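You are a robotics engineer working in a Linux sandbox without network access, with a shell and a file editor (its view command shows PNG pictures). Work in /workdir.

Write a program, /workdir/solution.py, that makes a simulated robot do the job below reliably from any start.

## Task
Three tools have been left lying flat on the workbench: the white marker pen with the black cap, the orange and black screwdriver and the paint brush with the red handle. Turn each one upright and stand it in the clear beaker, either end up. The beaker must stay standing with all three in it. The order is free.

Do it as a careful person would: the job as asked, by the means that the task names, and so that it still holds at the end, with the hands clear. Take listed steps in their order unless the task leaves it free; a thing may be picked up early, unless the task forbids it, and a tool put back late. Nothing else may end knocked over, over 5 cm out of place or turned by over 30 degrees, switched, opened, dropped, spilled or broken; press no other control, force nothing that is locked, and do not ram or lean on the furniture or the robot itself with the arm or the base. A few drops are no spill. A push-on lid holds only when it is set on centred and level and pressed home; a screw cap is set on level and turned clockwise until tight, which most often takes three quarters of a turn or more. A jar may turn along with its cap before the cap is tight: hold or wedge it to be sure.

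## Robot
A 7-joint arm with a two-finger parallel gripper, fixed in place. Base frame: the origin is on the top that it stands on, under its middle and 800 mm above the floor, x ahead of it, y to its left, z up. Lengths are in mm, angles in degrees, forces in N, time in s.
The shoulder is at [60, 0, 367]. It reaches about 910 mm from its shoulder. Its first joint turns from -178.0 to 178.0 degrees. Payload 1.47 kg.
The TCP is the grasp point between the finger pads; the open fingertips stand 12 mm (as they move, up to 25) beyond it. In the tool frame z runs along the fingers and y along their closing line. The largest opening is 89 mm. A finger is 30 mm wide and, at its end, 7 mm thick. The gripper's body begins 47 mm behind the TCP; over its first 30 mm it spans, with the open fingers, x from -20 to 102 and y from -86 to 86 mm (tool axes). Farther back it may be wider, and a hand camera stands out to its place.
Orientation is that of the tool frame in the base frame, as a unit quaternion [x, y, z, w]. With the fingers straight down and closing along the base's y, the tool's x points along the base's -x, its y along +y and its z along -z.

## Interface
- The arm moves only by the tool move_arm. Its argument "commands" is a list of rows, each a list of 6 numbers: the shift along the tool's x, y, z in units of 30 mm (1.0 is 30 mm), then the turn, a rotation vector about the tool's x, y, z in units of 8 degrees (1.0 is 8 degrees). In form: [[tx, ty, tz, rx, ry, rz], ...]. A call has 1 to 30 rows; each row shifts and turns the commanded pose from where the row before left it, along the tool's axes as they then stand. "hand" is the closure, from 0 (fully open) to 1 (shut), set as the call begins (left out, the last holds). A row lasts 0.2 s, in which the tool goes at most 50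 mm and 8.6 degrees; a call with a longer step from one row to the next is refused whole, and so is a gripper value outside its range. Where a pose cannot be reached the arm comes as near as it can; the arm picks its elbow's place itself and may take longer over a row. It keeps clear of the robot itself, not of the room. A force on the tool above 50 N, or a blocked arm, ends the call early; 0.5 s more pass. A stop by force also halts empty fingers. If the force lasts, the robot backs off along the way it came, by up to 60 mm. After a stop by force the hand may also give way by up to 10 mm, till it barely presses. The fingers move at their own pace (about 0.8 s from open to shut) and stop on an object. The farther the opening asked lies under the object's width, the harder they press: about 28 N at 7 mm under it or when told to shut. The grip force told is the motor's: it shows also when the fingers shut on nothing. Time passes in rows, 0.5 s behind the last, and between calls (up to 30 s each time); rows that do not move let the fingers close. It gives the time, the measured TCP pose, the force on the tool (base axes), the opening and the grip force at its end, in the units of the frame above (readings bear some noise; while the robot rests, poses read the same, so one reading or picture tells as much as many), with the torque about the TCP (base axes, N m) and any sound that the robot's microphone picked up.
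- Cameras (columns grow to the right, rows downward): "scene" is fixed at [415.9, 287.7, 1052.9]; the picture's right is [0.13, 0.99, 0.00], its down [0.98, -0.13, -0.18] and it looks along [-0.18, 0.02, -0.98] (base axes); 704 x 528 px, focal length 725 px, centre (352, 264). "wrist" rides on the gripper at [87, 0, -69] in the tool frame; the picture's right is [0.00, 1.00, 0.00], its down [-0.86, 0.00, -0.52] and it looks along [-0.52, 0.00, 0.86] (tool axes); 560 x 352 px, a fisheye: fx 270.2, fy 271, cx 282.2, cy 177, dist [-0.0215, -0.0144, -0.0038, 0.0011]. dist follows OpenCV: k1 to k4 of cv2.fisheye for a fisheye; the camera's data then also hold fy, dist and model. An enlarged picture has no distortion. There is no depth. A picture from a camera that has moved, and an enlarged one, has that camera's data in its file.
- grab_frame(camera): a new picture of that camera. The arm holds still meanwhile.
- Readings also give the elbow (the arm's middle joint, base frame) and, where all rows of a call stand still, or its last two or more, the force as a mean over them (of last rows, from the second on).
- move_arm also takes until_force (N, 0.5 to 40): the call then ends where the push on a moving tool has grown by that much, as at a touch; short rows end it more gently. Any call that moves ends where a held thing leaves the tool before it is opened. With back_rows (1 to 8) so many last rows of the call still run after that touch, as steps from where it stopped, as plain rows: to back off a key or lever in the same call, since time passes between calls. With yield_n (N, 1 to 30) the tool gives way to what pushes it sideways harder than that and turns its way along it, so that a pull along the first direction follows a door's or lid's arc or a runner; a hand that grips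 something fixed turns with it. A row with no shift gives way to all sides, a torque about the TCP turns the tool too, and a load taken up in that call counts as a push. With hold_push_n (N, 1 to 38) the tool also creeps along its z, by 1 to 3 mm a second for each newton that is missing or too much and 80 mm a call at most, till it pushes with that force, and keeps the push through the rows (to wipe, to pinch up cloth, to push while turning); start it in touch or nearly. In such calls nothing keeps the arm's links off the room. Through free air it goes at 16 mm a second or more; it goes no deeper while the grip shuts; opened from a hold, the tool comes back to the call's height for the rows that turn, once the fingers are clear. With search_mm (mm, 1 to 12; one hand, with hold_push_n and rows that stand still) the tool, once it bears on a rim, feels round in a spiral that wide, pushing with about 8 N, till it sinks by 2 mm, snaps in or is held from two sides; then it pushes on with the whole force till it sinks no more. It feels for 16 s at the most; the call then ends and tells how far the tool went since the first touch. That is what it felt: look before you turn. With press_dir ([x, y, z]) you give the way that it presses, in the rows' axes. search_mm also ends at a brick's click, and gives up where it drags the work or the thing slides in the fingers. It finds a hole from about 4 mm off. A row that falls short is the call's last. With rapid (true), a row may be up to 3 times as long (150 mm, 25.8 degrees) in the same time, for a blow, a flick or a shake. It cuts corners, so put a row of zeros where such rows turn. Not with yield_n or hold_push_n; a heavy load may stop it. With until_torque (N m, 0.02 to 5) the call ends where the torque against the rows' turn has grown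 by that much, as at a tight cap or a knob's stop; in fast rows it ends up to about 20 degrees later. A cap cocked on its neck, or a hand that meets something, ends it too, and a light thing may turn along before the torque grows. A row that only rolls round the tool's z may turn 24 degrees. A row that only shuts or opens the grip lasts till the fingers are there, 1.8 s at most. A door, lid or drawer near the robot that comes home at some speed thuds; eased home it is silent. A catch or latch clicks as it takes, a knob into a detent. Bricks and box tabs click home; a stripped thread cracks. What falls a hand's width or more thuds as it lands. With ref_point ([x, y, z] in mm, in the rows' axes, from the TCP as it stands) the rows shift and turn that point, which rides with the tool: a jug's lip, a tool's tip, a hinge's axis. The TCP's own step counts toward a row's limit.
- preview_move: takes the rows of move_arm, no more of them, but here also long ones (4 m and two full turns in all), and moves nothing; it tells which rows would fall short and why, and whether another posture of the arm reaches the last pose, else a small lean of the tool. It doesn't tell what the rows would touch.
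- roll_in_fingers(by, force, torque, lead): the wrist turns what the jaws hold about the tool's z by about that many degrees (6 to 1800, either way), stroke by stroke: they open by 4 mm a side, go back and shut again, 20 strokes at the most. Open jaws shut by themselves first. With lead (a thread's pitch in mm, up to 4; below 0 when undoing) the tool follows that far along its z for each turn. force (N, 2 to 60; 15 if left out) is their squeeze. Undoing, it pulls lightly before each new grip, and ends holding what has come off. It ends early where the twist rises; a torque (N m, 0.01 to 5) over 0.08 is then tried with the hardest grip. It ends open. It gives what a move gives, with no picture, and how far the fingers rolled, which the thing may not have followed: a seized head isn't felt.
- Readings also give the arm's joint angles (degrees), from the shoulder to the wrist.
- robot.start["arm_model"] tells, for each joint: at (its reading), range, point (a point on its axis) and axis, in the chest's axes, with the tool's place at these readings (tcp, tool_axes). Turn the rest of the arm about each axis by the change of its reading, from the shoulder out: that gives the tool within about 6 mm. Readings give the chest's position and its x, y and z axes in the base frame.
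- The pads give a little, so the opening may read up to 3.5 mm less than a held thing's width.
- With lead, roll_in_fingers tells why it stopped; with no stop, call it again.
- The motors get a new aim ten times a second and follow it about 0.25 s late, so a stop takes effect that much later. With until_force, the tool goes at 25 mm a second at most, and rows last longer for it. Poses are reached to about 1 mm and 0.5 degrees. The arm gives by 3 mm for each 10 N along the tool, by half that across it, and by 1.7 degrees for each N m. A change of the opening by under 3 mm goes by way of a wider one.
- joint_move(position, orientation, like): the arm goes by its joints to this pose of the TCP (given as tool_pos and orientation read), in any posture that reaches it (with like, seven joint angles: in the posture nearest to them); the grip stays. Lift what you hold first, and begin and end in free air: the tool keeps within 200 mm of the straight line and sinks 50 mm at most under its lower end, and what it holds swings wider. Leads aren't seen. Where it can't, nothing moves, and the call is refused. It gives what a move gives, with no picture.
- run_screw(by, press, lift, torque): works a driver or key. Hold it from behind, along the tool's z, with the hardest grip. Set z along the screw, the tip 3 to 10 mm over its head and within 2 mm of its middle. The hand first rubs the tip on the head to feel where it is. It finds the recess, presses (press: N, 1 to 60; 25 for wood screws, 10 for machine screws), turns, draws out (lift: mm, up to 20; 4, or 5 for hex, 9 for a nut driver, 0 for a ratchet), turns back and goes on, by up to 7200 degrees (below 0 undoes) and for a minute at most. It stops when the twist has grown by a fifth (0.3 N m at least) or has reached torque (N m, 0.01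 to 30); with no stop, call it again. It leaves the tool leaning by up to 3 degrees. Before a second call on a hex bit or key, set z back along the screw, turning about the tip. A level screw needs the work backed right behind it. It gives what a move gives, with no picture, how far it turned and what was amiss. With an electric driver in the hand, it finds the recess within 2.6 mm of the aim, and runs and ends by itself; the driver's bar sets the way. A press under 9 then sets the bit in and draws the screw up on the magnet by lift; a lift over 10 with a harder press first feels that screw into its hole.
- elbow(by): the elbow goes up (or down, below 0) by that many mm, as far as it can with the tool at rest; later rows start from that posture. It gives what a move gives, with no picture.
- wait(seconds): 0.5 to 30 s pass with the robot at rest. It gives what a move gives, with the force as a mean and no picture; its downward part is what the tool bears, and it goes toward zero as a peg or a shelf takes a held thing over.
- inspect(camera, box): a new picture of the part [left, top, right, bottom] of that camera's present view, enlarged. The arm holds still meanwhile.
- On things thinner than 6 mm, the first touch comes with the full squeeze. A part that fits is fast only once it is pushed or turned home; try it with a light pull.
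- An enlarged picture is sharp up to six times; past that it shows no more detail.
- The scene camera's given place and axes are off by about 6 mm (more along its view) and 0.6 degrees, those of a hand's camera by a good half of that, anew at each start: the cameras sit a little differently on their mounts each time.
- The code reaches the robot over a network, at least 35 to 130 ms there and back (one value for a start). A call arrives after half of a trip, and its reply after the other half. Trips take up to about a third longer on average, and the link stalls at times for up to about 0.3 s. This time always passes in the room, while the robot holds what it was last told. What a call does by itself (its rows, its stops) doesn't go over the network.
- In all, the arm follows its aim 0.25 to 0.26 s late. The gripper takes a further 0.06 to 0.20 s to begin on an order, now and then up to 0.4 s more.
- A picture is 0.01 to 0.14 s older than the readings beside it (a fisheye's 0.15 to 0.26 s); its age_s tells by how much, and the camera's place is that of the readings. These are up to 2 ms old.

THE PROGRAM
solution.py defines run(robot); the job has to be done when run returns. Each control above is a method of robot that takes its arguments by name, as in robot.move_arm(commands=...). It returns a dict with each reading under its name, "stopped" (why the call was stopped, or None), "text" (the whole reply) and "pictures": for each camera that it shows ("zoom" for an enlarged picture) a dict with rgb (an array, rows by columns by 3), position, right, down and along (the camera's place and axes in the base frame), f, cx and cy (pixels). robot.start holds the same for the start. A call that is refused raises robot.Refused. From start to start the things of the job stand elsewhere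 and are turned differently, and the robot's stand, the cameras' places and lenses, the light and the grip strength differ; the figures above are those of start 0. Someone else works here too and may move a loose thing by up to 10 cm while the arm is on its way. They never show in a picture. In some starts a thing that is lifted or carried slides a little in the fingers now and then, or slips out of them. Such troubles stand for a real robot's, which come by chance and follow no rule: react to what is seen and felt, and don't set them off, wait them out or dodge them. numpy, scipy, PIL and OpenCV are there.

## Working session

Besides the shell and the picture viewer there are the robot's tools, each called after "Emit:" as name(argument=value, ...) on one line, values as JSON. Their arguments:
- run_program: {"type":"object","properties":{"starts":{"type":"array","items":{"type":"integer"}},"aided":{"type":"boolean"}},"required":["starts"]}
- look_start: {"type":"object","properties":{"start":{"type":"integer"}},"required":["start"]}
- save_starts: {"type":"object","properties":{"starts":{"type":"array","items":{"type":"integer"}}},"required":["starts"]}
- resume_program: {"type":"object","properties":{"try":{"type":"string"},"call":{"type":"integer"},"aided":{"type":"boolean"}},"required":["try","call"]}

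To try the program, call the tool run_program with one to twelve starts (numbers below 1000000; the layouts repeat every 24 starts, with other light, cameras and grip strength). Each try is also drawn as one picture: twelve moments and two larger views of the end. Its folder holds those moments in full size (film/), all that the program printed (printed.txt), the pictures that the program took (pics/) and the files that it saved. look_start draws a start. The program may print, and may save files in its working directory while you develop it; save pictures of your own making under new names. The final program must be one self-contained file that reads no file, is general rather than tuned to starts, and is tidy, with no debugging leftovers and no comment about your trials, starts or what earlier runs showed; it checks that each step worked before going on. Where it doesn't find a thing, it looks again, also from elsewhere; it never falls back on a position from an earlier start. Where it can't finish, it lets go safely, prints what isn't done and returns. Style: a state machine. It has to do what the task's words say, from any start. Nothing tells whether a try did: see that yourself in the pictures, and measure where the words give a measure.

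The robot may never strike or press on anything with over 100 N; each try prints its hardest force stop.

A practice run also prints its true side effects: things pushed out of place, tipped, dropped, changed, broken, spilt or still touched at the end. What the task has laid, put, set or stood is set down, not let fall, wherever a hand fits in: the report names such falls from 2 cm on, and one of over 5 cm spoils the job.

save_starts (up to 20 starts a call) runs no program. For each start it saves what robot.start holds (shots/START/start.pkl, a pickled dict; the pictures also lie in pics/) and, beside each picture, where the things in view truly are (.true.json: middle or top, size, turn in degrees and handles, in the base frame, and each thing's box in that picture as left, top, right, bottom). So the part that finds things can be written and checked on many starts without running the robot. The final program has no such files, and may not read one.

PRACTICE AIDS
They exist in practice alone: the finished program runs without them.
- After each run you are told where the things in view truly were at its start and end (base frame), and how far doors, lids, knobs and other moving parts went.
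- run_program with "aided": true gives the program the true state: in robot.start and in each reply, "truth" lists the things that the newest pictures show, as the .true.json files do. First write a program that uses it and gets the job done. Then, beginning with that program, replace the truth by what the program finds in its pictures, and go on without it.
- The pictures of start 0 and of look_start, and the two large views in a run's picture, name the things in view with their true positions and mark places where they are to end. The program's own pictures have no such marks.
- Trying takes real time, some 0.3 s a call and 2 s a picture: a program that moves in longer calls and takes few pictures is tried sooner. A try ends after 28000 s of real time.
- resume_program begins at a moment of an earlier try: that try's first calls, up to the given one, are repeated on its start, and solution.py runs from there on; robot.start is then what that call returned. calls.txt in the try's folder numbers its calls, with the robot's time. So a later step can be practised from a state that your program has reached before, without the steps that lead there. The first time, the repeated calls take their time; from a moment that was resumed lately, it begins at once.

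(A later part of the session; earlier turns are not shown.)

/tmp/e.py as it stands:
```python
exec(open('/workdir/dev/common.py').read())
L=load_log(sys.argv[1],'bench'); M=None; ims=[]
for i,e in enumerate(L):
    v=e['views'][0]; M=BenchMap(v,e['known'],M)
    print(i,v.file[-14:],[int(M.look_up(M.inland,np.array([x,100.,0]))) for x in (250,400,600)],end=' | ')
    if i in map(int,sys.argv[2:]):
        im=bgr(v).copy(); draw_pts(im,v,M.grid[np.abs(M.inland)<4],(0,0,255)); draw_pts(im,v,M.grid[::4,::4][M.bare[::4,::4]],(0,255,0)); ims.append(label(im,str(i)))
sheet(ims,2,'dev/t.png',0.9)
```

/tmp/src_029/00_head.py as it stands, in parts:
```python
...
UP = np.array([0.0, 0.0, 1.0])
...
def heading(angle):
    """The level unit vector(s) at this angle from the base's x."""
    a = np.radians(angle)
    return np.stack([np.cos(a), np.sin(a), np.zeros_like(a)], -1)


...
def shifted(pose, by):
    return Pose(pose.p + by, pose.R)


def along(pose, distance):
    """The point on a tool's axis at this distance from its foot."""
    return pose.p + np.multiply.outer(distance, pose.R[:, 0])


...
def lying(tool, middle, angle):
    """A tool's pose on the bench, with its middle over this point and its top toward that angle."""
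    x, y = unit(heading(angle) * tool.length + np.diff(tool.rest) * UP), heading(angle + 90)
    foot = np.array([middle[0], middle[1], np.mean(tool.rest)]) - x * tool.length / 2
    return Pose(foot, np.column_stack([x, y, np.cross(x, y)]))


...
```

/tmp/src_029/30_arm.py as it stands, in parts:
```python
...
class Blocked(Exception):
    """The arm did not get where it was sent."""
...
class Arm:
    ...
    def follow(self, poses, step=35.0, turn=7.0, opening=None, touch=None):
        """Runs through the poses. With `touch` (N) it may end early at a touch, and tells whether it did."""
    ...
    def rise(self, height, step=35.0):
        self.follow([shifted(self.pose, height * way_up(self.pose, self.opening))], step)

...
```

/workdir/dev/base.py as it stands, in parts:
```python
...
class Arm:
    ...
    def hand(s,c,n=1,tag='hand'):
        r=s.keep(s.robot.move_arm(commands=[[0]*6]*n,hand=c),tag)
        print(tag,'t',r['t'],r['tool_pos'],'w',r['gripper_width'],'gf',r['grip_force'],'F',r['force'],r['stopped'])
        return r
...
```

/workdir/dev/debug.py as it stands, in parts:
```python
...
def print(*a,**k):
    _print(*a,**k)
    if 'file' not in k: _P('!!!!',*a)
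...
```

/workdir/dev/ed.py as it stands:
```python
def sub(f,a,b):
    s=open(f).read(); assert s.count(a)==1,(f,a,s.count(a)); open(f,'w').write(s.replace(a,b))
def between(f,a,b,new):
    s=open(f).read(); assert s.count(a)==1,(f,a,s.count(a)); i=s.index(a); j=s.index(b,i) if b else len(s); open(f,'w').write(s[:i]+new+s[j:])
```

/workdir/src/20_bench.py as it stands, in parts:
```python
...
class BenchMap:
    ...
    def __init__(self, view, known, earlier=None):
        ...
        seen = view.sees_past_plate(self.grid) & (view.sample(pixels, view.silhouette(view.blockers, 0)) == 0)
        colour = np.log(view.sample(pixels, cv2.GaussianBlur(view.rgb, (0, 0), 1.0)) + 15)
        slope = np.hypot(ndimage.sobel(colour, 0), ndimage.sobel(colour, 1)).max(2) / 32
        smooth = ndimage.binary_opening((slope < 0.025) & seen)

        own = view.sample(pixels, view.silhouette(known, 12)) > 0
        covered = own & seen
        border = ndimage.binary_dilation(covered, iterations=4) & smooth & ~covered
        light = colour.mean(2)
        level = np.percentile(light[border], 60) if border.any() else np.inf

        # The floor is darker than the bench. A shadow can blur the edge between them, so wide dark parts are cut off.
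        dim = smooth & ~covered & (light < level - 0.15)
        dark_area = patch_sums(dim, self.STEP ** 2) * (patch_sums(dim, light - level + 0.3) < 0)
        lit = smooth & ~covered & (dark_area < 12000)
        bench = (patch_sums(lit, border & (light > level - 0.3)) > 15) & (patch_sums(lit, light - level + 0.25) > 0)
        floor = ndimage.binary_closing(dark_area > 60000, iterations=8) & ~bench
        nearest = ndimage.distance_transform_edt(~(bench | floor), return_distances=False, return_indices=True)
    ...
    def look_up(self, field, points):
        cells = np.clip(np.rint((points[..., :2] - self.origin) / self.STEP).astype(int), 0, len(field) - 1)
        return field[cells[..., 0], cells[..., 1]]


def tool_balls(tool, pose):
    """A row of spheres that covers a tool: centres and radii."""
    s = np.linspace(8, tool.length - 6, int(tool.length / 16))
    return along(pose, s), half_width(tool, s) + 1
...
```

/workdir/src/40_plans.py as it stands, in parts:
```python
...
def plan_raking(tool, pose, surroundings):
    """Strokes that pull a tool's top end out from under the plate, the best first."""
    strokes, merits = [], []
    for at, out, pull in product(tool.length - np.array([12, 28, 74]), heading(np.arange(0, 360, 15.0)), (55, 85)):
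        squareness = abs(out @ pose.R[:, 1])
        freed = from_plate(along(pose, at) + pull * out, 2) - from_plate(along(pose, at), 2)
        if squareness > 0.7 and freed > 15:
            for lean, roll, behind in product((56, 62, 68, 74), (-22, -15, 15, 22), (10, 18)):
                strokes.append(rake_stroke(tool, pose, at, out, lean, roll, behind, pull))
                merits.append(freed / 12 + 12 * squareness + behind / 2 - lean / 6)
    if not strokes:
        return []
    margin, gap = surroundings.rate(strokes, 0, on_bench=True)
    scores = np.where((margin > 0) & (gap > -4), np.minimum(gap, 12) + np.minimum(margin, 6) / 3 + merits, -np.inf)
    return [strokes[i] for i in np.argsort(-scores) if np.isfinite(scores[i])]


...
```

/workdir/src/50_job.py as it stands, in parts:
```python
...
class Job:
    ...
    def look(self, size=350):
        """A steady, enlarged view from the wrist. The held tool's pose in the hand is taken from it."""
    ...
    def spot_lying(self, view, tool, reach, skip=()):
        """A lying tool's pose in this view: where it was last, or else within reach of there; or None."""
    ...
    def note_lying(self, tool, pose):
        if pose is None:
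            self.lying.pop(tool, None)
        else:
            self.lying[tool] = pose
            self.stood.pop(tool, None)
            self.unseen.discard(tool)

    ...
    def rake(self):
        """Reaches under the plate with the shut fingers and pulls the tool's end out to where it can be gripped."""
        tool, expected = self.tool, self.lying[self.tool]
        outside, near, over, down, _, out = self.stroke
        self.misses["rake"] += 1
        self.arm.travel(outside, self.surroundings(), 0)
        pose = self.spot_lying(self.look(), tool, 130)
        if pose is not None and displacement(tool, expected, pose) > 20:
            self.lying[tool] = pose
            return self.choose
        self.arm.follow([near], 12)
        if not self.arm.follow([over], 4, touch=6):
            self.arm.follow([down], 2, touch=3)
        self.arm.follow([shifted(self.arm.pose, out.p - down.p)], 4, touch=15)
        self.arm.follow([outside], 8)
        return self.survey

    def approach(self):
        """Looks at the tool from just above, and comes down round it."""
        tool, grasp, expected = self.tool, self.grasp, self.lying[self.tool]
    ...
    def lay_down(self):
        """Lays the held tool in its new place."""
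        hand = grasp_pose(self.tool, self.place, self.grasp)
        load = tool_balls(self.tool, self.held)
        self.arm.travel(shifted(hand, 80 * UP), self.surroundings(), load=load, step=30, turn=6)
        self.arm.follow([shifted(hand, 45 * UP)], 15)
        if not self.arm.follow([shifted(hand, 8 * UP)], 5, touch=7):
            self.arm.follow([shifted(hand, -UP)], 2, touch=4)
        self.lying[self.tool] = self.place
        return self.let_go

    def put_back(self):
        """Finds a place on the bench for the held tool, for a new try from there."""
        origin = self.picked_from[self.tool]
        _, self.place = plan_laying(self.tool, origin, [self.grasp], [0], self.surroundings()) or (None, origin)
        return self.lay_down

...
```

View /workdir/dev/t.png

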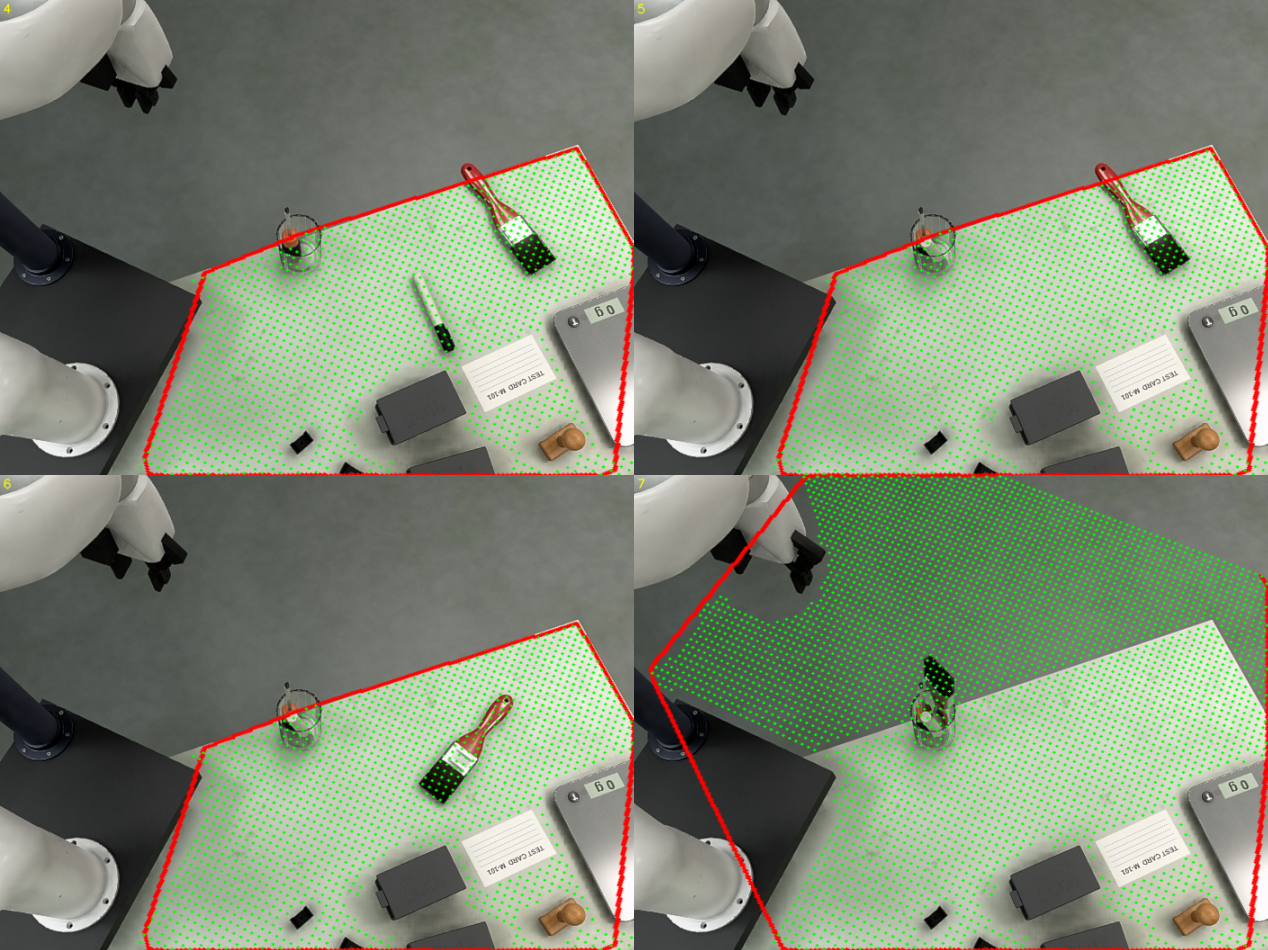

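```bash
cd /workdir && cat > /tmp/p.py <<'EOF'
exec(open('dev/ed.py').read())
sub('src/20_bench.py','''        light = colour.mean(2)
        level =''','''        if earlier is not None and (border & earlier.bare).any():
            border &= earlier.inland > 0
        light = colour.mean(2)
        level =''')
sub('src/40_plans.py','''    for at, out, pull in product(tool.length - np.array([12, 28, 74]), heading(np.arange(0, 360, 15.0)), (55, 85)):
        squareness = abs(out @ pose.R[:, 1])
''','''    for at, out, share in product(tool.length - np.array([12, 28, 74]), heading(np.arange(0, 360, 15.0)), (0.3, 0.44)):
        squareness, pull = abs(out @ pose.R[:, 1]), share * at
''')
sub('src/50_job.py','''        self.arm.follow([outside], 8)
        return self.survey
''','''        self.arm.follow([outside], 8)
        pose = self.spot_lying(self.look(), tool, 130)
        self.note_lying(tool, pose)
        return self.survey if pose is None else self.choose
''')
between('src/50_job.py','''        if not self.arm.follow([shifted(hand, 8 * UP)], 5, touch=7):''','''    def put_back(self):''','''        if not (self.arm.follow([shifted(hand, 8 * UP)], 5, touch=7)
                or self.arm.follow([shifted(hand, -5 * UP)], 2, touch=4)):
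            print(f"There is no bench under the {self.tool.name}.")
            self.bench.strike_out(along(self.place, self.tool.length / 2))
            self.arm.rise(85)
            return self.put_back
        self.lying[self.tool] = self.place
        return self.let_go

''')
EOF
python /tmp/p.py; cat src/30_arm.py
```

```text
# ---------------------------------------------------------------- the arm

CAMERA = np.array([87.0, 0.0, -69.0])    # the wrist camera's place in the hand's frame
CAMERA_LEAN = 31.0                       # the hand's lean at which that camera looks straight down
FULL_OPENING = 89.0


def finger_reach(opening):
    """How far the fingertips stand beyond the TCP."""
    return float(np.interp(opening, (0, 22, 44, 67, 89), (25.4, 25.3, 23.7, 19.5, 12.0)))


def hand_axes(direction, lean):
    """Fingers down, closing across `direction`, the wrist leaning that way and the camera on the other side."""
    sin, cos = np.sin(np.radians(lean)), np.cos(np.radians(lean))
    x, z = sin * UP - cos * direction, -cos * UP - sin * direction
    return np.column_stack([x, np.cross(z, x), z])


def hand_balls(opening):
    """Spheres (x, y, z, radius) that cover the hand, its camera and the last link."""
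    half = opening / 2
    middle = [(*CAMERA, 24), (70, 0, -95, 12), (50, 0, -120, 12), (0, 0, -65, 24), (0, 0, -125, 42),
              (0, 0, -165, 45), (0, 0, -205, 48), (0, 0, -247, 52), (0, 0, -275, 48)]
    side = np.array([(0, 35, -65, 24), (0, 25, -95, 32), (0, half / 2 + 42, -45, 20), (0, half + 14, -25, 17),
                     (0, half + 5, -3, 12), (8, half + 3, 16, 6), (-8, half + 3, 16, 6)])
    return np.vstack([middle, side, side * [1, -1, 1, 1]])


def hand_in_view(hand, opening):
    """The spheres (centres, radii) of the gripper that the wrist camera has before it."""
    balls = hand_balls(opening)
    balls = balls[(balls[:, 2] > -70) & (balls[:, 0] < 20)]
    return hand.p + balls[:, :3] @ hand.R.T, balls[:, 3]


def way_up(hand, opening):
    """The hand's shift for each mm that it rises: aslant, across the closing line, where the plate is in the way."""
    balls, slants = hand_balls(opening), np.array([0, 0.4, -0.4, 0.8, -0.8, 1.3, -1.3])
    ways = UP + np.outer(slants, unit(np.cross(hand.R[:, 1], UP)))
    centres = hand.p + balls[:, :3] @ hand.R.T + np.multiply.outer([15, 30, 50, 70, 100], ways)[:, :, None]
    gaps = (from_plate(centres) - balls[:, 3]).min((0, 2))
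    return ways[np.argmax(np.minimum(gaps, 14) - 3 * np.abs(slants))]


class Kinematics:
    """Forward and inverse kinematics for many postures at once, with the elbow kept up."""
    LOW = np.array([-165, -90, -175, 10, -130, 10, -170])
    HIGH = np.array([165, 100, 175, 175, 130, 165, 170])

    def __init__(self, start):
        model, chest = start["arm_model"], np.array(start["chest position"], float)
        self.at = np.array(model["at"], float)
        self.axes = unit(model["axis"])
        self.points = np.array(model["point"], float) + chest
        self.tcp = Pose(np.array(model["tcp"], float) + chest, np.array(model["tool_axes"], float).T)
        self.shoulder = self.points[0] * [1, 1, 0]

    def forward(self, q):
        """The hand's poses, and a point on each joint's axis and that axis."""
        R, shift = np.tile(np.eye(3), (len(q), 1, 1)), np.zeros((len(q), 3))
        points, axes = [], []
        for point, axis, change in zip(self.points, self.axes, (q - self.at).T):
            points.append(R @ point + shift)
            axes.append(R @ axis)
            R = R @ rotation(np.outer(change, axis))
            shift = points[-1] - R @ point
        return Pose(R @ self.tcp.p + shift, R @ self.tcp.R), np.stack(points, 1), np.stack(axes, 1)

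    def solve(self, poses, near=None):
        """Postures for these poses, and how many degrees each stays inside the easy range (below 0: not)."""
        p, R = poses
        if near is None:
            q = np.tile([0.0, 10, 0, 100, 0, 80, 0], (len(p), 1))
            q[:, 0] = bearing(p - 250 * R[:, :, 2] - self.shoulder)
            twist = self.forward(q)[0].R.transpose(0, 2, 1) @ R
            q[:, 6] = np.degrees(np.arctan2(twist[:, 1, 0] - twist[:, 0, 1], twist[:, 0, 0] + twist[:, 1, 1]))
        else:
            q = near.copy()
        free = [0, 1, 3, 4, 5, 6]
        for _ in range(22 if near is None else 7):
            hand, points, axes = self.forward(q)
            error = np.hstack([(p - hand.p) / 300, Rotation.from_matrix(R @ hand.R.transpose(0, 2, 1)).as_rotvec()])
            J = np.concatenate([np.cross(axes, hand.p[:, None] - points) / 300, axes], 2)[:, free]
            step = np.linalg.solve(J @ J.transpose(0, 2, 1) + 1e-3 * np.eye(6), J @ error[..., None])[..., 0]
            q[:, free] += np.degrees(step / np.maximum(1, np.abs(step).max(1, keepdims=True) / 0.4))
        q = (q + 180) % 360 - 180 if near is None else q
        margin = np.minimum(q - self.LOW, self.HIGH - q).min(1)
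        return q, np.where(np.linalg.norm(error, axis=1) < 0.002, margin, -180)

    def posture(self, pose):
        """As solve, for a single pose."""
        (q,), (margin,) = self.solve(stacked([pose]))
        return q, margin

    def body(self, q):
        """Spheres (centres, radii) that cover the whole arm in one posture."""
        hand, (points,), (axes,) = self.forward(q[None])
        shoulder, elbow, wrist, flange = points[[1, 3, 4, 6]]
        aside = -70 * axes[5]    # the forearm bends that way
        links = ((self.shoulder, shoulder, 65), (shoulder, elbow, 95), (elbow, wrist, 60),
                 (elbow + aside, wrist + aside, 50), (wrist - aside / 2, flange, 70), (flange, hand.p[0], 65))
        return (np.vstack([np.linspace(start, end, 7) for start, end, _ in links]),
                np.repeat([radius for *_, radius in links], 7))


class Surroundings:
    """What the arm must keep clear of: its own stand, the bench, the clutter on it and the job's things."""
    POSTS = ((60, 0, 72, 430), (-95, 175, 35, 1500))    # x, y, radius, top: the arm's foot and the camera's pole

    def __init__(self, kinematics, bench=None, beaker=None, things=()):
        self.kinematics, self.bench, self.things = kinematics, bench, list(things)
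        self.posts = self.POSTS + (() if beaker is None else ((*beaker[:2], RIM_RADIUS + 4, RIM_HEIGHT + 2),))

    def balls(self, q, opening, load=None):
        """Centres and radii of spheres that cover the hand, the forearm and the load, for each posture."""
        hand, points, axes = self.kinematics.forward(q)
        riding = hand_balls(opening) if load is None else np.vstack([hand_balls(opening), np.column_stack(load)])
        wrist, forearm, pin = points[:, 5], axes[:, 4], axes[:, 5]
        arm = np.stack([wrist, wrist + 65 * pin, wrist - 65 * pin, wrist - 100 * forearm, wrist - 200 * forearm], 1)
        centres = hand.p[:, None] + riding[:, :3] @ hand.R.transpose(0, 2, 1)
        return np.concatenate([centres, arm], 1), np.r_[riding[:, 3], 55, 50, 50, 60, 60]

    def gaps(self, centres, radii):
        """Each sphere's gap to the nearest thing, the bench apart."""
        x, y, z = np.moveaxis(centres, -1, 0)
        gaps = [from_plate(centres)]
        gaps += [np.hypot(np.maximum(np.hypot(x - px, y - py) - radius, 0), np.maximum(z - top, 0))
                 for px, py, radius, top in self.posts]
        gaps += [(np.linalg.norm(centres[..., None, :] - points, axis=-1) - sizes).min(-1)
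                 for points, sizes in self.things]
        if self.bench is not None:
            gaps.append(np.hypot(self.bench.look_up(self.bench.to_clutter, centres),
                                 np.maximum(z - self.bench.CLUTTER_HEIGHT, 0)))
        return np.min(gaps, 0) - radii

    def clearance(self, q, opening, load=None, on_bench=False):
        """The least gap for each posture. With on_bench, the fingers and the load may touch the bench."""
        centres, radii = self.balls(q, opening, load)
        gaps = self.gaps(centres, radii)
        return (gaps if on_bench else np.minimum(gaps, centres[..., 2] - radii)).min(1)

    def has_room(self, tool, pose):
        """Whether a tool could lie there, clear of everything and well on the bench."""
        inland = self.bench.look_up(self.bench.inland, along(pose, tool.length / 2))
        return inland > 20 and self.gaps(*tool_balls(tool, pose)).min() > 5

    def rate(self, plans, opening, load=None, on_bench=False):
        """For lists of poses that are run through in turn: the least joint margin and the least gap of each."""
        q, margin = self.kinematics.solve(stacked([pose for plan in plans for pose in plan]))
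        gap = self.clearance(q, opening, load, on_bench)
        jump = np.abs(np.diff(q.reshape(len(plans), -1, 7), axis=1)).max((1, 2), initial=0)
        return np.where(jump < 90, margin.reshape(len(plans), -1).min(1), -180), gap.reshape(len(plans), -1).min(1)

    def allows(self, pose):
        """Whether the empty hand can easily be there."""
        (margin,), (gap,) = self.rate([[pose]], FULL_OPENING)
        return margin > 0 and gap > 10

    def route(self, start, goal, opening, load=None):
        """The hand's poses on a clear way between two postures, or None. A load is kept low and over the bench.

        The hand turns as it does when the joints move evenly. It rises at either end and on the way as needed.
        """
        count = int(np.abs(goal - start).max() / 3) + 3
        share = np.pad(np.linspace(0, 1, count), 4, "edge")
        rise = np.pad(np.ones(count), 4, "linear_ramp")
        even = start + np.outer(share, goal - start)
        p, R = self.kinematics.forward(even)[0]
        straight = p[0] + np.outer(share, p[-1] - p[0])
        lifts = np.array([rise * (first + (last - first) * share) + middle * np.sin(np.pi * share)
                          for first, last, middle in product((0, 40, 90, 170), (0, 40, 120), (0, 50, 130))])
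        ways = np.vstack([base + lifts[..., None] * UP for base in (p, straight)])
        q, margin = self.kinematics.solve(Pose(ways.reshape(-1, 3), np.tile(R, (len(ways), 1, 1))),
                                          np.tile(even, (len(ways), 1)))
        gap = self.clearance(q, opening, load).reshape(len(ways), -1)
        q, margin = q.reshape(len(ways), -1, 7), margin.reshape(len(ways), -1).min(1)

        def needed(most, slope):
            """So much room is asked for, but less near an end that is itself close to something."""
            return np.minimum(most, np.minimum(*(gap[0, end] - 4 + slope * np.abs(q - even[end]).max(2)
                                                 for end in (0, -1))))

        cost = 10 * np.maximum(needed(28, 0.7) - gap, 0).max(1) + np.tile(lifts.mean(1), 2) + 4 * np.maximum(-margin, 0)
        if load is None:
            cost[len(lifts):] += 20
        else:
            inland = self.bench.look_up(self.bench.inland, ways + R @ load[0].mean(0))
            cost += ways[..., 2].mean(1) / 2 + 2 * np.maximum(70 - inland, 0).mean(1)
        usable = ((gap > needed(4, 0.2)).all(1) & (margin > min(margin[0], 0) - 4)
                  & (np.abs(np.diff(q, axis=1)).max((1, 2)) < 20))
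        if not usable.any():
            return None
        return [Pose(*pose) for pose in zip(ways[np.argmin(np.where(usable, cost, np.inf))], R)]


class Blocked(Exception):
    """The arm did not get where it was sent."""


class OutOfReach(Blocked):
    """The arm cannot get there, though it has touched nothing."""


class Dropped(Exception):
    """The tool has left the fingers."""


class Arm:
    """The robot's calls, in terms of poses in the base frame."""

    def __init__(self, robot):
        self.robot, self.reading = robot, robot.start
        self.kinematics = Kinematics(robot.start)
        self.least_width = None    # while a tool is held: the opening under which it is gone

    @property
    def pose(self):
        return Pose(np.array(self.reading["tool_pos"], float),
                    Rotation.from_quat(self.reading["orientation"]).as_matrix())

    @property
    def posture(self):
        return np.array(self.reading["joint angles"], float)

    @property
    def opening(self):
        return self.reading["gripper_width"]

    def _take(self, reading):
        self.reading = reading
        stopped = reading.get("stopped")
        if self.least_width is not None and (self.opening < self.least_width or "left the tool" in (stopped or "")):
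            self.least_width = None
            raise Dropped
        return stopped

    def _rows(self, poses, step, turn):
        """Rows through these poses, in steps of about equal size."""
        p, R = stacked([self.pose, *poses])
        R = Rotation.from_matrix(R)
        effort = np.maximum(np.linalg.norm(np.diff(p, axis=0), axis=1) / step,
                            np.degrees((R[:-1].inv() * R[1:]).magnitude()) / turn)
        clock = np.r_[0, np.cumsum(effort + 1e-6)]
        ticks = np.linspace(0, clock[-1], int(clock[-1]) + 2)
        p, R = np.column_stack([np.interp(ticks, clock, c) for c in p.T]), Slerp(clock, R)(ticks)
        return np.hstack([R[:-1].inv().apply(np.diff(p, axis=0)) / 30,
                          (R[:-1].inv() * R[1:]).as_rotvec(degrees=True) / 8]).tolist()

    def follow(self, poses, step=35.0, turn=7.0, opening=None, touch=None):
        """Runs through the poses. With `touch` (N) it may end early at a touch, and tells whether it did."""
        options = {} if opening is None else {"hand": float(np.clip(1 - opening / FULL_OPENING, 0, 1))}
        if touch is not None:
            options["until_force"] = touch
        rows = self._rows(poses, step, turn)
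        for first in range(0, len(rows), 30):
            stopped = self._take(self.robot.move_arm(commands=rows[first:first + 30], **options))
            if stopped and touch is not None:
                return True
            if stopped:
                raise Blocked(stopped)
        if np.linalg.norm(self.pose.p - poses[-1].p) > 12 or angle_between(self.pose.R, poses[-1].R) > 4:
            raise OutOfReach("the arm fell short")
        return False

    def rise(self, height, step=35.0):
        self.follow([shifted(self.pose, height * way_up(self.pose, self.opening))], step)

    def settle(self, pose):
        """Takes out what error a move has left."""
        for _ in range(3):
            if np.linalg.norm(self.pose.p - pose.p) < 0.6 and angle_between(self.pose.R, pose.R) < 0.3:
                return
            self.follow([pose], 10, 3)

    def travel(self, goal, surroundings, opening=None, load=None, step=45.0, turn=8.0):
        """Goes to a pose in free air by a clear way."""
        there, margin = self.kinematics.posture(goal)
        if margin < -4:
            raise OutOfReach("the joints do not allow that pose")
        here = self.kinematics.solve(stacked([self.pose]), self.posture[None])[0][0]
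        way = surroundings.route(here, there, max(self.opening, opening or 0), load)
        if way is None:
            raise OutOfReach("there is no clear way")
        self.follow(way + [goal], step, turn, opening)
        if np.abs(self.posture - there).max() > 25 and load is None:
            self.swing(goal, there)

    def swing(self, goal, posture):
        """Goes by the joints, which also puts the elbow where it is wanted."""
        stopped = self._take(self.robot.joint_move(
            position=goal.p.tolist(), orientation=Rotation.from_matrix(goal.R).as_quat().tolist(),
            like=posture.tolist()))
        if stopped:
            raise Blocked(stopped)

    def rest(self):
        self._take(self.robot.wait(seconds=0.5))

    def set_fingers(self, opening):
        self.least_width = None
        self.follow([self.pose], opening=opening)
```

```bash
cd /workdir && cat > /tmp/p.py <<'EOF'
exec(open('dev/ed.py').read())
between('src/50_job.py','''        if not (self.arm.follow([shifted(hand, 8 * UP)], 5, touch=7)''','''        self.lying[self.tool] = self.place
        return self.let_go

    def put_back''','''        if not (self.arm.follow([shifted(hand, 8 * UP)], 5, touch=7)
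                or self.arm.follow([shifted(hand, -8 * UP)], 2, touch=4)):
            self.bench.strike_out(hand.p)
            raise Blocked("no bench was felt")
''')
sub('src/20_bench.py','''        return field[cells[..., 0], cells[..., 1]]
''','''        return field[cells[..., 0], cells[..., 1]]

    def strike_out(self, point):
        """Nothing is to be laid near this point."""
        self.room[np.linalg.norm(self.grid - point, axis=-1) < 180] = 0
''')
EOF
python /tmp/p.py; python /tmp/e.py runs/013_start53 6 7 2>&1 | tail -1
(python dev/t_floor.py 0 > /tmp/f0.txt 2>&1 &  python dev/t_floor.py 1 > /tmp/f1.txt 2>&1; wait); cat /tmp/f0.txt /tmp/f1.txt | grep -v skip | awk '{n++; if ($3>0||$5<170||$6>220||$8<20) print $1,$3,$5,$6,$8,$9} END {print n}'; cat dev/t_rake.py; cat dev/mk.sh; ls dev
```

```text
0 /002_scene.png [97, 30, -80] | 1 /019_scene.png [95, 26, -79] | 2 /042_scene.png [95, 25, -85] | 3 /070_scene.png [95, 26, -79] | 4 /113_scene.png [95, 29, -57] | 5 /161_scene.png [95, 29, -57] | 6 /189_scene.png [95, 29, -57] | 7 /234_scene.png [95, 29, -57] | 022_start40 0 177 196 19 22
69
exec(open('/workdir/dev/t_under.py').read().split("if __name__")[0])
v,M,S=world(8); tool=SCREWDRIVER
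poses=[lying(tool,(129,6),-88),lying(tool,(132,45),-92),lying(tool,(140,30),-100),lying(tool,(150,30),-90)]+[p for p in samples(8,M,60,3) if under_plate(tool,p)]
for pose in poses:
    print(along(pose,102)[:2].round(),bearing(pose.R[:,0]).round(),end=': ')
    for n in range(4):
        plan=plan_picking(tool,pose,S,[])
        if plan: print('pick',tuple(plan[0])); break
        t=time.time(); st=plan_raking(tool,pose,S)
        if not st: print('NONE'); break
        s=st[0]; (m,),(g,)=S.rate([s],0,on_bench=True); pull=s[5].p-s[3].p
        print('rake(%d) m %.0f g %.0f pull %.0f@%.0f %.1fs'%(len(st),m,g,np.linalg.norm(pull),bearing(pull),time.time()-t),end=' -> ')
        pose=turned_about(pose,40,np.degrees((pull@pose.R[:,1]-8*np.sign(pull@pose.R[:,1]))/145))
cd /workdir; cat src/*.py dev/debug.py > solution.py; python -c "import solution"
a1.py
a2.py
a3.py
a4.py
a5.py
bad0.pkl
bad1.pkl
base.py
common.py
corr.pkl
debug.py
e1.py
e2.py
e3.py
e4.py
ed.py
ends.png
ends.py
kin.py
lastzoom.png
lastzoom.py
layouts.pkl
m1.png
m2.png
m3.png
mk.sh
mk_layouts.py
mont.py
plan.py
slips.py
summ.py
t.png
t0.png
t1.png
t2.png
t_1336.py
t_16.py
t_bad.py
t_beak.py
t_beaker.png
t_bundle.py
t_cand.py
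t_carry.py
t_chk.py
t_err.py
t_find.py
t_floor.py
t_grasp.py
t_guard.py
t_held.py
t_ins.py
t_map.py
t_mover.py
t_moves.py
t_pics.py
t_pitch.py
t_plan.py
t_plan2.py
t_plate.py
t_prof.py
t_rake.py
t_rake2.py
t_rake3.py
t_rim.py
t_route.py
t_see.py
t_show.py
t_side.py
t_stand.py
t_tools.png
t_under.py
tile.py
truth.py
```

```bash
cd /workdir && timeout 500 python dev/t_rake.py 2>&1 | cut -c1-220 | head -24; cat dev/debug.py
```

```text
[129.   6.] -88.0: rake(108) m 11 g 6 pull 77@-15 1.2s -> pick (159.0, 38, -14, False, 0, True)
[132.  45.] -92.0: rake(2) m 3 g -2 pull 84@30 1.1s -> pick (124.0, 38, -21, False, 0, True)
[140.  30.] -100.0: rake(8) m 11 g -3 pull 84@-15 1.1s -> pick (124.0, 38, -21, False, 0, True)
[150.  30.] -90.0: rake(364) m 11 g 11 pull 84@-15 1.3s -> pick (124.0, 38, -14, False, 0, True)
[148.  17.] -79.0: rake(481) m 10 g 14 pull 84@-15 1.1s -> pick (124.0, 38, -14, False, 0, True)
[136.  70.] -86.0: rake(74) m 12 g 0 pull 57@15 1.1s -> pick (124.0, 50, -21, False, 0, True)
[150.  61.] -85.0: rake(547) m 2 g 11 pull 84@30 1.0s -> pick (124.0, 38, -14, False, 0, True)
[131.  45.] -94.0: NONE
[160. 106.] -83.0: rake(718) m 12 g 12 pull 77@15 1.0s -> pick (124.0, 38, -14, False, 0, True)
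[154.  76.] -95.0: rake(278) m 12 g 12 pull 57@15 1.1s -> pick (124.0, 38, -21, False, 0, True)
[160.  19.] -86.0: rake(566) m 12 g 13 pull 84@-15 1.1s -> pick (124.0, 38, -14, False, 0, True)
[161.  88.] -77.0: rake(715) m 12 g 16 pull 84@15 1.1s -> pick (124.0, 38, -14, False, 0, True)
[140.   2.] -90.0: rake(217) m 4 g 11 pull 53@-15 1.3s -> pick (184.0, 50, -7, False, 0, True)
[176.  24.] -79.0: pick (124.0, 38, -21, False, 0, True)
[173.  60.] -82.0: pick (124.0, 50, -21, False, 0, True)
[160.  66.] -92.0: rake(516) m 11 g 10 pull 57@0 1.1s -> pick (124.0, 50, -21, False, 0, True)
[132.  25.] -93.0: rake(36) m 11 g 2 pull 84@-15 1.1s -> pick (159.0, 38, -14, False, 0, True)
[129.  39.] -84.0: rake(62) m 3 g 6 pull 84@30 1.0s -> pick (159.0, 38, -14, False, 0, True)
[148.  17.] -94.0: rake(234) m 11 g 9 pull 58@-15 1.1s -> pick (124.0, 38, -21, False, 0, True)
[159.   9.] -78.0: rake(524) m 8 g 12 pull 77@30 1.1s -> pick (124.0, 38, -14, False, 0, True)
[149.  -3.] -86.0: rake(378) m 4 g 14 pull 53@-15 1.1s -> pick (124.0, 38, -21, False, 0, True)
[132.  22.] -84.0: rake(175) m 11 g 10 pull 84@-15 1.0s -> pick (124.0, 50, -21, False, 0, True)
[148. -15.] -88.0: rake(312) m 3 g 10 pull 58@0 1.1s -> pick (124.0, 38, -21, False, 0, True)
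[150.  83.] -85.0: rake(630) m 12 g 12 pull 57@15 1.1s -> pick (124.0, 50, -21, False, 0, True)


# ================= development wrapper =================
import pickle as _pk, time as _time
np.set_printoptions(linewidth=200,suppress=True,precision=1)
_TN={'screwdriver':'cross screwdriver','marker pen':'marker pen','paint brush':'grease brush'}
_LOG=[]; _S={'truth':None,'n':0,'job':None}
import os as _os
_K=int(_os.getcwd().split('start')[-1]) if 'start' in _os.getcwd() else 0
_DROP={1200:[('screwdriver','carry',1)],1201:[('marker pen','carry',1)],1202:[('paint brush','carry',1)],
 1203:[('screwdriver','aim',1)],1204:[('marker pen','aim',1)],1205:[('paint brush','aim',1)],
 1206:[('screwdriver','insert',1),('marker pen','insert',1)],1207:[('marker pen','carry',.5),('paint brush','carry',.5)]}.get(_K,[])
class _Spy:
    def __init__(s,robot): s._r=robot; s.start=robot.start; s.Refused=robot.Refused
    def __getattr__(s,name):
        f=getattr(s._r,name)
        def call(**kw):
            job=_S['job']
            if name=='move_arm' and _DROP and _ST[-1]==_DROP[0][1] and job.tool.name==_DROP[0][0] and job.held is not None:
                rows=kw['commands']; k=max(1,int(len(rows)*_DROP.pop(0)[2])); _P('      FORCED DROP')
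                f(**dict(kw,commands=rows[:k])); f(commands=[[0]*6]*4,hand=max(0,1-(job.arm.opening+14)/89))
                kw=dict(commands=[[0]*6]*5,hand=1.0)
            r=f(**kw); _S['n']+=1
            if r.get('truth') is not None: _S['truth']=r['truth']
            if 'out of reach, approached as far as the arm can' in r: _P('      [short]',r['out of reach, approached as far as the arm can'][:110])
            if r.get('stopped'): _P('      [stop] #%d'%_S['n'],name,r['stopped'][:60] if 'as much as' in r['stopped'] else r['stopped'],'F',r.get('force'),'z',r['tool_pos'][2],'w',r['gripper_width'])
            if 'hear' in r.get('text','') or 'sound' in r.get('text',''): _P('      [sound]',[l for l in r['text'].split('\n') if 'sound' in l or 'hear' in l])
            for p in r.get('pictures',{}).values(): p['truth']=r.get('truth'); p['n']=_S['n']
            return r
        return call
_F=[]
def _P(*a):
    if not _F: _F.append(open('trace.txt','w'))
    print(*a,file=_F[0],flush=True)
_print=print
def print(*a,**k):
    _print(*a,**k)
    if 'file' not in k: _P('!!!!',*a)
def _true(view,name):
    return next((a for a in view.picture.get('truth') or [] if a['name']==name),None)
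def _terr(view,tool,pose):
    t=_true(view,_TN[tool.name])
    if t is None: return ''
    c=along(pose,{MARKER:75.5,SCREWDRIVER:104,BRUSH:114}[tool]); tilt=np.degrees(np.arcsin(np.clip(pose.R[2,0],-1,1)))
    return 'err %s tilt %.1f (true %s)'%(c-np.array(t['centre']),tilt,t['tilt']-90 if tool is MARKER else t['tilt'])
def _slim(v): return dict(picture={k:x for k,x in v.picture.items() if k!='rgb'},camera=tuple(v.camera),blockers=v.blockers)
_ST=[]
def _wrap_state(name):
    f=getattr(Job,name)
    def g(self):
        _ST.append(name)
        _P('%5.0f #%d == %s'%(self.arm.reading['t'],_S['n'],name), self.tool.name if self.tool else '', (tuple(self.grasp),'DRAG' if self.grasp.drag else 'RELAY' if self.place is not None else '') if name=='approach' else 'line %s rest %s'%(self.insertion.line,self.insertion.way[-1]) if name=='aim' else '')
        return f(self)
    g.__name__=name; setattr(Job,name,g)
for _n in 'survey search calibrate choose rake approach grip drag lay_down put_back let_go carry carry_again aim insert withdraw release draw_back take_out check after_drop after_slide after_block start_over give_up finish report'.split():
    if hasattr(Job,_n): _wrap_state(_n)
_Q=[]
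def _keep(name):
    f=globals()[name]
    def g(*a,**k):
        r=f(*a,**k); _Q.append(r[1]); return r
    globals()[name]=g
_keep('fit_lying'); _keep('fit_beaker')
def _qs():
    s='q %.2f/%d last %.2f'%(max(_Q) if _Q else -1,len(_Q),_Q[-1] if _Q else -1); _Q.clear(); return s
_sb=Job.spot_beaker
def _spot_beaker(self,view,*a):
    _Q.clear(); prior=self.beaker; r=_sb(self,view,*a); t=_true(view,'lab beaker')
    _P('      beaker',r if r is None else r[:2],_qs(),'' if t is None or r is None else 'err %s'%(r[:2]-t['centre'][:2]-2*heading(float(t['yaw']))[:2]))
    _LOG.append(dict(kind='beaker',views=[_slim(view)],prior=prior,result=r,stood={t.name:tuple(p) for t,p in self.stood.items()})); return r
Job.spot_beaker=_spot_beaker
_sl=Job.spot_lying
def _spot_lying(self,view,tool,*a):
    _Q.clear(); prior=self.lying.get(tool); r=_sl(self,view,tool,*a)
    _P('      lying',tool.name,None if r is None else (r.p[:2],round(float(bearing(r.R[:,0])))),_qs(),'' if r is None else _terr(view,tool,r))
    _LOG.append(dict(kind='lying',tool=tool.name,views=[_slim(view)],prior=prior and tuple(prior),result=r and tuple(r))); return r
Job.spot_lying=_spot_lying
_fh=find_held
def find_held(view,tool,gripped,prior,grip):
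    pose,q=_fh(view,tool,gripped,prior,grip); d=compose(inverse(gripped),pose)
    _P('      held q %.2f'%q,'foot moved',d.p,'turn',Rotation.from_matrix(d.R).as_rotvec(degrees=True),_terr(view,tool,pose))
    _LOG.append(dict(kind='held',tool=tool.name,views=[_slim(view)],gripped=tuple(gripped),prior=tuple(prior),result=tuple(pose),grip=grip)); return pose,q
_pi=plan_insertion
def plan_insertion(tool,held,beaker,contents,sur,sides):
    r=_pi(tool,held,beaker,contents,sur,sides); _P('      plan',tool.name,None if r is None else 'side %.0f room %.1f'%(r.side,r.room)); return r
_rt=Surroundings.route
def _route(self,start,goal,opening,load=None):
    w=_rt(self,start,goal,opening,load)
    if w is None: _LOG.append(dict(kind='route',views=[],start=start,goal=goal,opening=opening,load=load,things=self.things,posts=self.posts))
    elif load is not None:
        c=np.array([p.p+p.R@load[0].mean(0) for p in w]); _P('      route: top %.0f'%c[:,2].max(),'inland %.0f'%self.bench.look_up(self.bench.inland,c).min(),'turn',np.abs(goal-start).max().round())
    return w
Surroundings.route=_route
_fs=find_standing
def find_standing(views,tool,beaker,expected):
    pose,q=_fs(views,tool,beaker,expected)
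    _P('      standing',tool.name,'q %.2f'%q,'foot',pose.p,'mouth',at_mouth(pose),'was',expected.p[:2],at_mouth(expected),_terr(views[-1],tool,shifted(pose,beaker)))
    _LOG.append(dict(kind='standing',tool=tool.name,views=[_slim(v) for v in views],beaker=beaker,prior=tuple(expected),result=tuple(pose))); return pose,q
_bm=BenchMap.__init__
def _bench(self,view,known,earlier=None):
    _bm(self,view,known,earlier); _LOG.append(dict(kind='bench',views=[_slim(view)],known=known))
BenchMap.__init__=_bench
_ec=Eyes.calibrate
def _calibrate(self,views,centres):
    r=_ec(self,views,centres); t=_true(views[-1],'lab beaker')
    _P('      calibrated',r,None if r is None else (self.wrist_correction.p,np.round(Rotation.from_matrix(self.wrist_correction.R).as_rotvec(degrees=True),2).tolist()),'' if t is None or r is None else 'err %s'%(r[:2]-t['centre'][:2]-2*heading(float(t['yaw']))[:2]))
    _LOG.append(dict(kind='calibrate',views=[_slim(v) for v in views],centres=centres,result=r)); return r
Eyes.calibrate=_calibrate
_PRE={'on':1300<=_K<1400 and _K!=1304,'phase':'new','n':0,'rng':np.random.default_rng(_K)}
_ch=Job.choose
def _new_target(self):
    rng=_PRE['rng']; tool=SCREWDRIVER; S=self.surroundings(without=tool); M=self.bench
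    for _ in range(20000):
        p0=_PRE.setdefault('p0',self.lying[tool])
        pose=lying(tool,along(p0,102)+rng.uniform(50,100)*heading(rng.uniform(0,360)),bearing(p0.R[:,0])+rng.uniform(-10,10)); c,r=tool_balls(tool,pose)
        n=(from_plate(c,2)-r<8).sum()
        if n<(6 if _<3000 else 2) or (np.linalg.norm((c-self.beaker)[:,:2],axis=1)-r-33).min()<0: continue
        if M.look_up(M.inland,c[1:8]).min()<-15 or np.linalg.norm(c[:,:2],axis=1).min()<105 or (M.look_up(M.to_clutter,c)-r).min()<5: continue
        plan=plan_dragging(tool,pose,S,[])
        if plan is None: continue
        return pose,plan,n
def _choose(self):
    tool=SCREWDRIVER
    if not _PRE['on'] or self.eyes.wrist_correction is None: return _ch(self)
    if _PRE['phase']=='recover':
        if tool in self.given_up: _print('RECOVER FAILED',self.given_up[tool]); return None
        if under_plate(tool,self.lying[tool]):
            r=_ch(self)
            if self.tool is not tool or r not in (self.approach,self.rake): _print('RECOVER: NO PLAN'); return None
            return r
        _print('RECOVERED after',_S['n']-_PRE['t'],'calls'); _PRE['phase']='new'
    if _PRE['phase']=='new':
        _PRE['n']+=1
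        if _PRE['n']>4: return None
        _PRE['target'],_PRE['plan'],n=_new_target(self); _PRE['phase']='bring'; self.picks.clear(); self.mistaken=[]; self.failed=[]
        _print('PRELUDE balls under',n,along(_PRE['target'],102)[:2],round(float(bearing(_PRE['target'].R[:,0]))))
    grasp,place=_PRE['plan']; p0=self.lying[tool]; S=self.surroundings(without=tool); self.tool=tool
    if displacement(tool,p0,place)<14:
        self.grasp,self.place=grasp,_PRE['target']; _PRE['phase']='push'; return self.approach
    if under_plate(tool,p0): return _ch(self)
    gs,ms=easy_grasps(tool,p0,tool.balance,S,[])
    if not gs: return _ch(self)
    (m,),(g,)=rate_grasps(tool,[place],gs,S); ok=np.flatnonzero((m>0)&(g>0))
    if not len(ok): _print('  cannot bring'); _PRE['phase']='new'; _PRE['n']-=1; return self.choose
    self.grasp,self.place=gs[ok[0]],place; _PRE['phase']='bring'
    return self.approach
_choose.__name__='choose'; Job.choose=_choose
_lg=Job.let_go
def _let_go(self):
    pushed=_PRE['on'] and _PRE['phase']=='push' and self.held is not None
    r=_lg(self)
    if pushed:
        self.lying.pop(self.tool,None); _PRE['phase']='recover'; _P('      PRELUDE done'); _PRE['force']=_K>=1360; self.misses['rake']=0
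        sh=self.arm.kinematics.shoulder
        for goal in vantage_points(sh,bearing(self.overview.aim()-sh))[-3:]*(_K<1360):
            if self.surroundings().allows(goal):
                self.arm.travel(goal,self.surroundings(),FULL_OPENING); self.spot_lying(self.look(),SCREWDRIVER,300)
        _PRE['t']=_S['n']
    return r
_let_go.__name__='let_go'; Job.let_go=_let_go
_pp=plan_picking; _SK=set()
def plan_picking(tool,pose,sur,failed):
    if _PRE.get('force') and tool is SCREWDRIVER and under_plate(tool,pose):
        _PRE['force']=False; st=plan_raking(tool,pose,sur); _P('      FORCED RAKE',len(st),st and (sur.rate(st[:1],0,on_bench=True),st[0][3].p,st[0][5].p))
        if st: return None
    if 1416<=_K<1428 and tool not in _SK:
        k=[35,-35,25,-25][_K%4]; plan=plan_relaying(tool,pose,sur,failed,(k,)) or plan_relaying(tool,pose,sur,failed,(-k,))
        _P('      FORCED SKEW',plan and plan[0])
        if plan: return plan
    return _pp(tool,pose,sur,failed)
_cl=Job.close
def _close(self):
    g=self.grasp; r=_cl(self)
    if g.skew: _SK.add(self.tool); _P('      closed skew',g,r,'width',self.arm.opening,'expected',grip_width(self.tool,g.at))
    return r
Job.close=_close
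def run(robot):
    _S['job']=Job(_Spy(robot))
    try: _S['job'].run()
    finally:
        _pk.dump(_LOG,open('log.pkl','wb')); _print(dict(Counter(_ST)),_S['n'],'calls')
```

```bash
cd /workdir && cat > /tmp/p.py <<'EOF'
exec(open('dev/ed.py').read())
sub('src/40_plans.py','merits.append(freed / 12 + 12 * squareness + behind / 2 - lean / 6)','merits.append(min(freed, 50) / 12 - pull / 30 + 12 * squareness + behind / 2 - lean / 6)')
EOF
python /tmp/p.py; timeout 500 python dev/t_rake.py 2>&1 | cut -c1-200 | head -14; sh dev/mk.sh
```

```text
[129.   6.] -88.0: rake(108) m 11 g 9 pull 53@-15 1.1s -> rake(541) m 8 g 13 pull 58@30 1.1s -> pick (124.0, 50, -14, False, 0, True)
[132.  45.] -92.0: rake(2) m 3 g -2 pull 58@30 1.1s -> rake(549) m 10 g 16 pull 58@30 1.0s -> pick (124.0, 50, -21, False, 0, True)
[140.  30.] -100.0: rake(8) m 11 g -3 pull 58@-15 1.1s -> rake(589) m 9 g 13 pull 58@30 1.0s -> pick (124.0, 38, -14, False, 0, True)
[150.  30.] -90.0: rake(364) m 11 g 12 pull 58@-15 1.3s -> pick (124.0, 38, -21, False, 0, True)
[148.  17.] -79.0: rake(481) m 10 g 14 pull 58@-15 1.1s -> pick (159.0, 38, -14, False, 0, True)
[136.  70.] -86.0: rake(74) m 12 g 0 pull 57@15 1.2s -> pick (124.0, 50, -21, False, 0, True)
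[150.  61.] -85.0: rake(547) m 3 g 11 pull 58@30 1.1s -> pick (124.0, 38, -21, False, 0, True)
[131.  45.] -94.0: NONE
[160. 106.] -83.0: rake(718) m 11 g 19 pull 57@0 1.1s -> pick (124.0, 38, -14, False, 0, True)
[154.  76.] -95.0: rake(278) m 11 g 11 pull 39@0 1.1s -> rake(728) m 10 g 17 pull 57@0 1.0s -> pick (124.0, 38, -14, False, 0, True)
[160.  19.] -86.0: rake(566) m 11 g 14 pull 53@-15 1.1s -> pick (124.0, 50, -21, False, 0, True)
[161.  88.] -77.0: rake(715) m 11 g 13 pull 53@15 1.0s -> pick (124.0, 38, -14, False, 0, True)
[140.   2.] -90.0: rake(217) m 4 g 11 pull 53@-15 1.3s -> pick (184.0, 50, -7, False, 0, True)
[176.  24.] -79.0: pick (124.0, 38, -21, False, 0, True)
```

Emit:
run_program(starts=[1378,1376], aided=true)

```text
start 1378: the program ran to its end; ended at 569 s after 309 calls; force stops 0; side effects: none; picture: runs/036_start1378/film.png
truly, at the start (base frame, mm): marker pen middle [459.0, 376.0, 8.0], turned -135.0 degrees; lab beaker middle [333.0, 435.0, 48.0], turned -55.0 degrees; cross screwdriver middle [208.0, 199.0, 15.0], turned -58.0 degrees; grease brush middle [518.0, 525.0, 8.0], turned 158.0 degrees
truly, at the end (base frame, mm): marker pen middle [459.0, 376.0, 8.0], turned -135.0 degrees; lab beaker middle [333.0, 435.0, 48.0], turned -55.0 degrees; cross screwdriver middle [223.0, 235.0, 15.0], turned -26.0 degrees; grease brush middle [518.0, 525.0, 8.0], turned 158.0 degrees; housing lid middle [495.0, 212.0, 56.0], turned -132.0 degrees; clip jaw middle [432.0, 93.0, 13.0], turned to -0.0 degrees (shut 0.0, open 20.0); clip jaw middle [355.0, 87.0, 13.0], turned to -0.0 degrees (shut 0.0, open 20.0); housing lid middle [576.0, 138.0, 56.0], turned -140.0 degrees; mounting clip middle [361.0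, 99.0, 10.0], turned -115.0 degrees; mounting clip middle [445.0, 92.0, 10.0], turned 175.0 degrees; clip jaw middle [428.0, 6.0, 13.0], turned to -0.0 degrees (shut 0.0, open 20.0); mounting clip middle [421.0, 18.0, 10.0], turned -60.0 degrees; module housing middle [498.0, 216.0, 26.0], turned -132.0 degrees; spacer middle [343.0, 11.0, 8.0], turned -95.0 degrees; module housing middle [580.0, 142.0, 26.0], turned -140.0 degrees; spacer middle [258.0, -25.0, 8.0], turned -135.0 degrees
truly, parts that move: parts scale tare button slides from 0 (shut) to 2 (open) mm: -0 at the start, -0 to -0 on the way, -0 at the end; clip jaw turns from 0 (shut) to 20 (open) degrees: -0 at the start, -0 to -0 on the way, -0 at the end; clip jaw turns from 0 (shut) to 20 (open) degrees: -0 at the start, -0 to -0 on the way, -0 at the end; clip jaw turns from 0 (shut) to 20 (open) degrees: -0 at the start, -0 to -0 on the way, -0 at the end; clip jaw turns from 0 (shut) to 20 (open) degrees: -0 at the start, -0 to -0 on the way, -0 at the end
PRELUDE balls under 8 [116.7 192.6] -57
The screwdriver has slipped out of the fingers.
RECOVERED after 46 calls
PRELUDE balls under 10 [119.5 160.6] -67
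RECOVERED after 35 calls
PRELUDE balls under 6 [160.4 147.6] -64
RECOVERED after 32 calls
PRELUDE balls under 6 [130.9 187.6] -54
RECOVERED after 30 calls
{'survey': 16, 'choose': 12, 'calibrate': 1, 'approach': 15, 'grip': 13, 'lay_down': 4, 'let_go': 12, 'drag': 9, 'rake': 4, 'after_drop': 1, 'after_block': 1} 309 calls

start 1376: the program ran to its end; ended at 385 s after 198 calls; force stops 0; side effects: none; picture: runs/036_start1376/film.png
truly, at the start (base frame, mm): marker pen middle [540.0, -59.0, 8.0], turned 180.0 degrees; lab beaker middle [405.0, -40.0, 48.0], turned 36.0 degrees; cross screwdriver middle [230.0, 40.0, 15.0], turned -86.0 degrees; grease brush middle [633.0, -35.0, 8.0], turned 83.0 degrees; housing lid middle [449.0, -200.0, 56.0], turned -177.0 degrees; module housing middle [455.0, -200.0, 26.0], turned -177.0 degrees; housing lid middle [454.0, -310.0, 56.0], turned 175.0 degrees; mounting clip middle [275.0, -185.0, 10.0], turned -160.0 degrees; clip jaw middle [262.0, -190.0, 13.0], turned to -0.0 degrees (shut 0.0, open 20.0); clip jaw middle [321.0, -240.0, 13.0], turned to -0.0 degrees (shut 0.0, open 20.0); marker cap middle [541.0, -112.0, 8.0], turned -180.0 degrees; mounting clip middle [330.0, -250.0, 10.0], turned 130.0 degrees
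truly, at the end (base frame, mm): marker pen middle [540.0, -59.0, 8.0], turned 180.0 degrees; lab beaker middle [405.0, -40.0, 48.0], turned 36.0 degrees; cross screwdriver middle [164.0, -16.0, 15.0], turned -63.0 degrees; grease brush middle [633.0, -35.0, 8.0], turned 83.0 degrees; spacer middle [200.0, -235.0, 8.0], turned -140.0 degrees; spacer middle [115.0, -200.0, 8.0], turned 180.0 degrees; housing lid middle [452.0, -201.0, 56.0], turned -178.0 degrees; module housing middle [458.0, -200.0, 26.0], turned -178.0 degrees; reject bin middle [130.0, -380.0, 33.0], turned 177.0 degrees; housing lid middle [454.0, -310.0, 56.0], turned 175.0 degrees; spacer tray middle [290.0, -400.0, 7.0], turned -176.0 degrees; pass tray middle [-25.0, -285.0, 8.0], turned -178.0 degrees; module housing middle [460.0, -310.0, 26.0], turned 175.0 degrees; marker cap middle [541.0, -112.0, 8.0], turned -180.0 degrees; spacer middle [246.0, -426.0, 13.0], turned -20.0 degrees; spacer middle [291.0, -423.0, 13.0], turned -60.0 degrees
truly, parts that move: clip jaw turns from 0 (shut) to 20 (open) degrees: -0 at the start, -0 to -0 on the way, -0 at the end; clip jaw turns from 0 (shut) to 20 (open) degrees: -0 at the start, -0 to -0 on the way, -0 at the end; clip jaw turns from 0 (shut) to 20 (open) degrees: -0 at the start, -0 to -0 on the way, -0 at the end; parts scale tare button slides from 0 (shut) to 2 (open) mm: -0 at the start, -0 to -0 on the way, -0 at the end
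PRELUDE balls under 6 [162.6 -20.2] -80
RECOVERED after 32 calls
PRELUDE balls under 6 [159.1 -20.9] -79
RECOVERED after 29 calls
PRELUDE balls under 6 [161.5 -27.7] -85
  cannot bring
PRELUDE balls under 6 [156.  -14.4] -81
RECOVER: NO PLAN
{'survey': 10, 'choose': 7, 'calibrate': 1, 'approach': 8, 'grip': 8, 'lay_down': 3, 'let_go': 8, 'drag': 5, 'rake': 3} 198 calls
```

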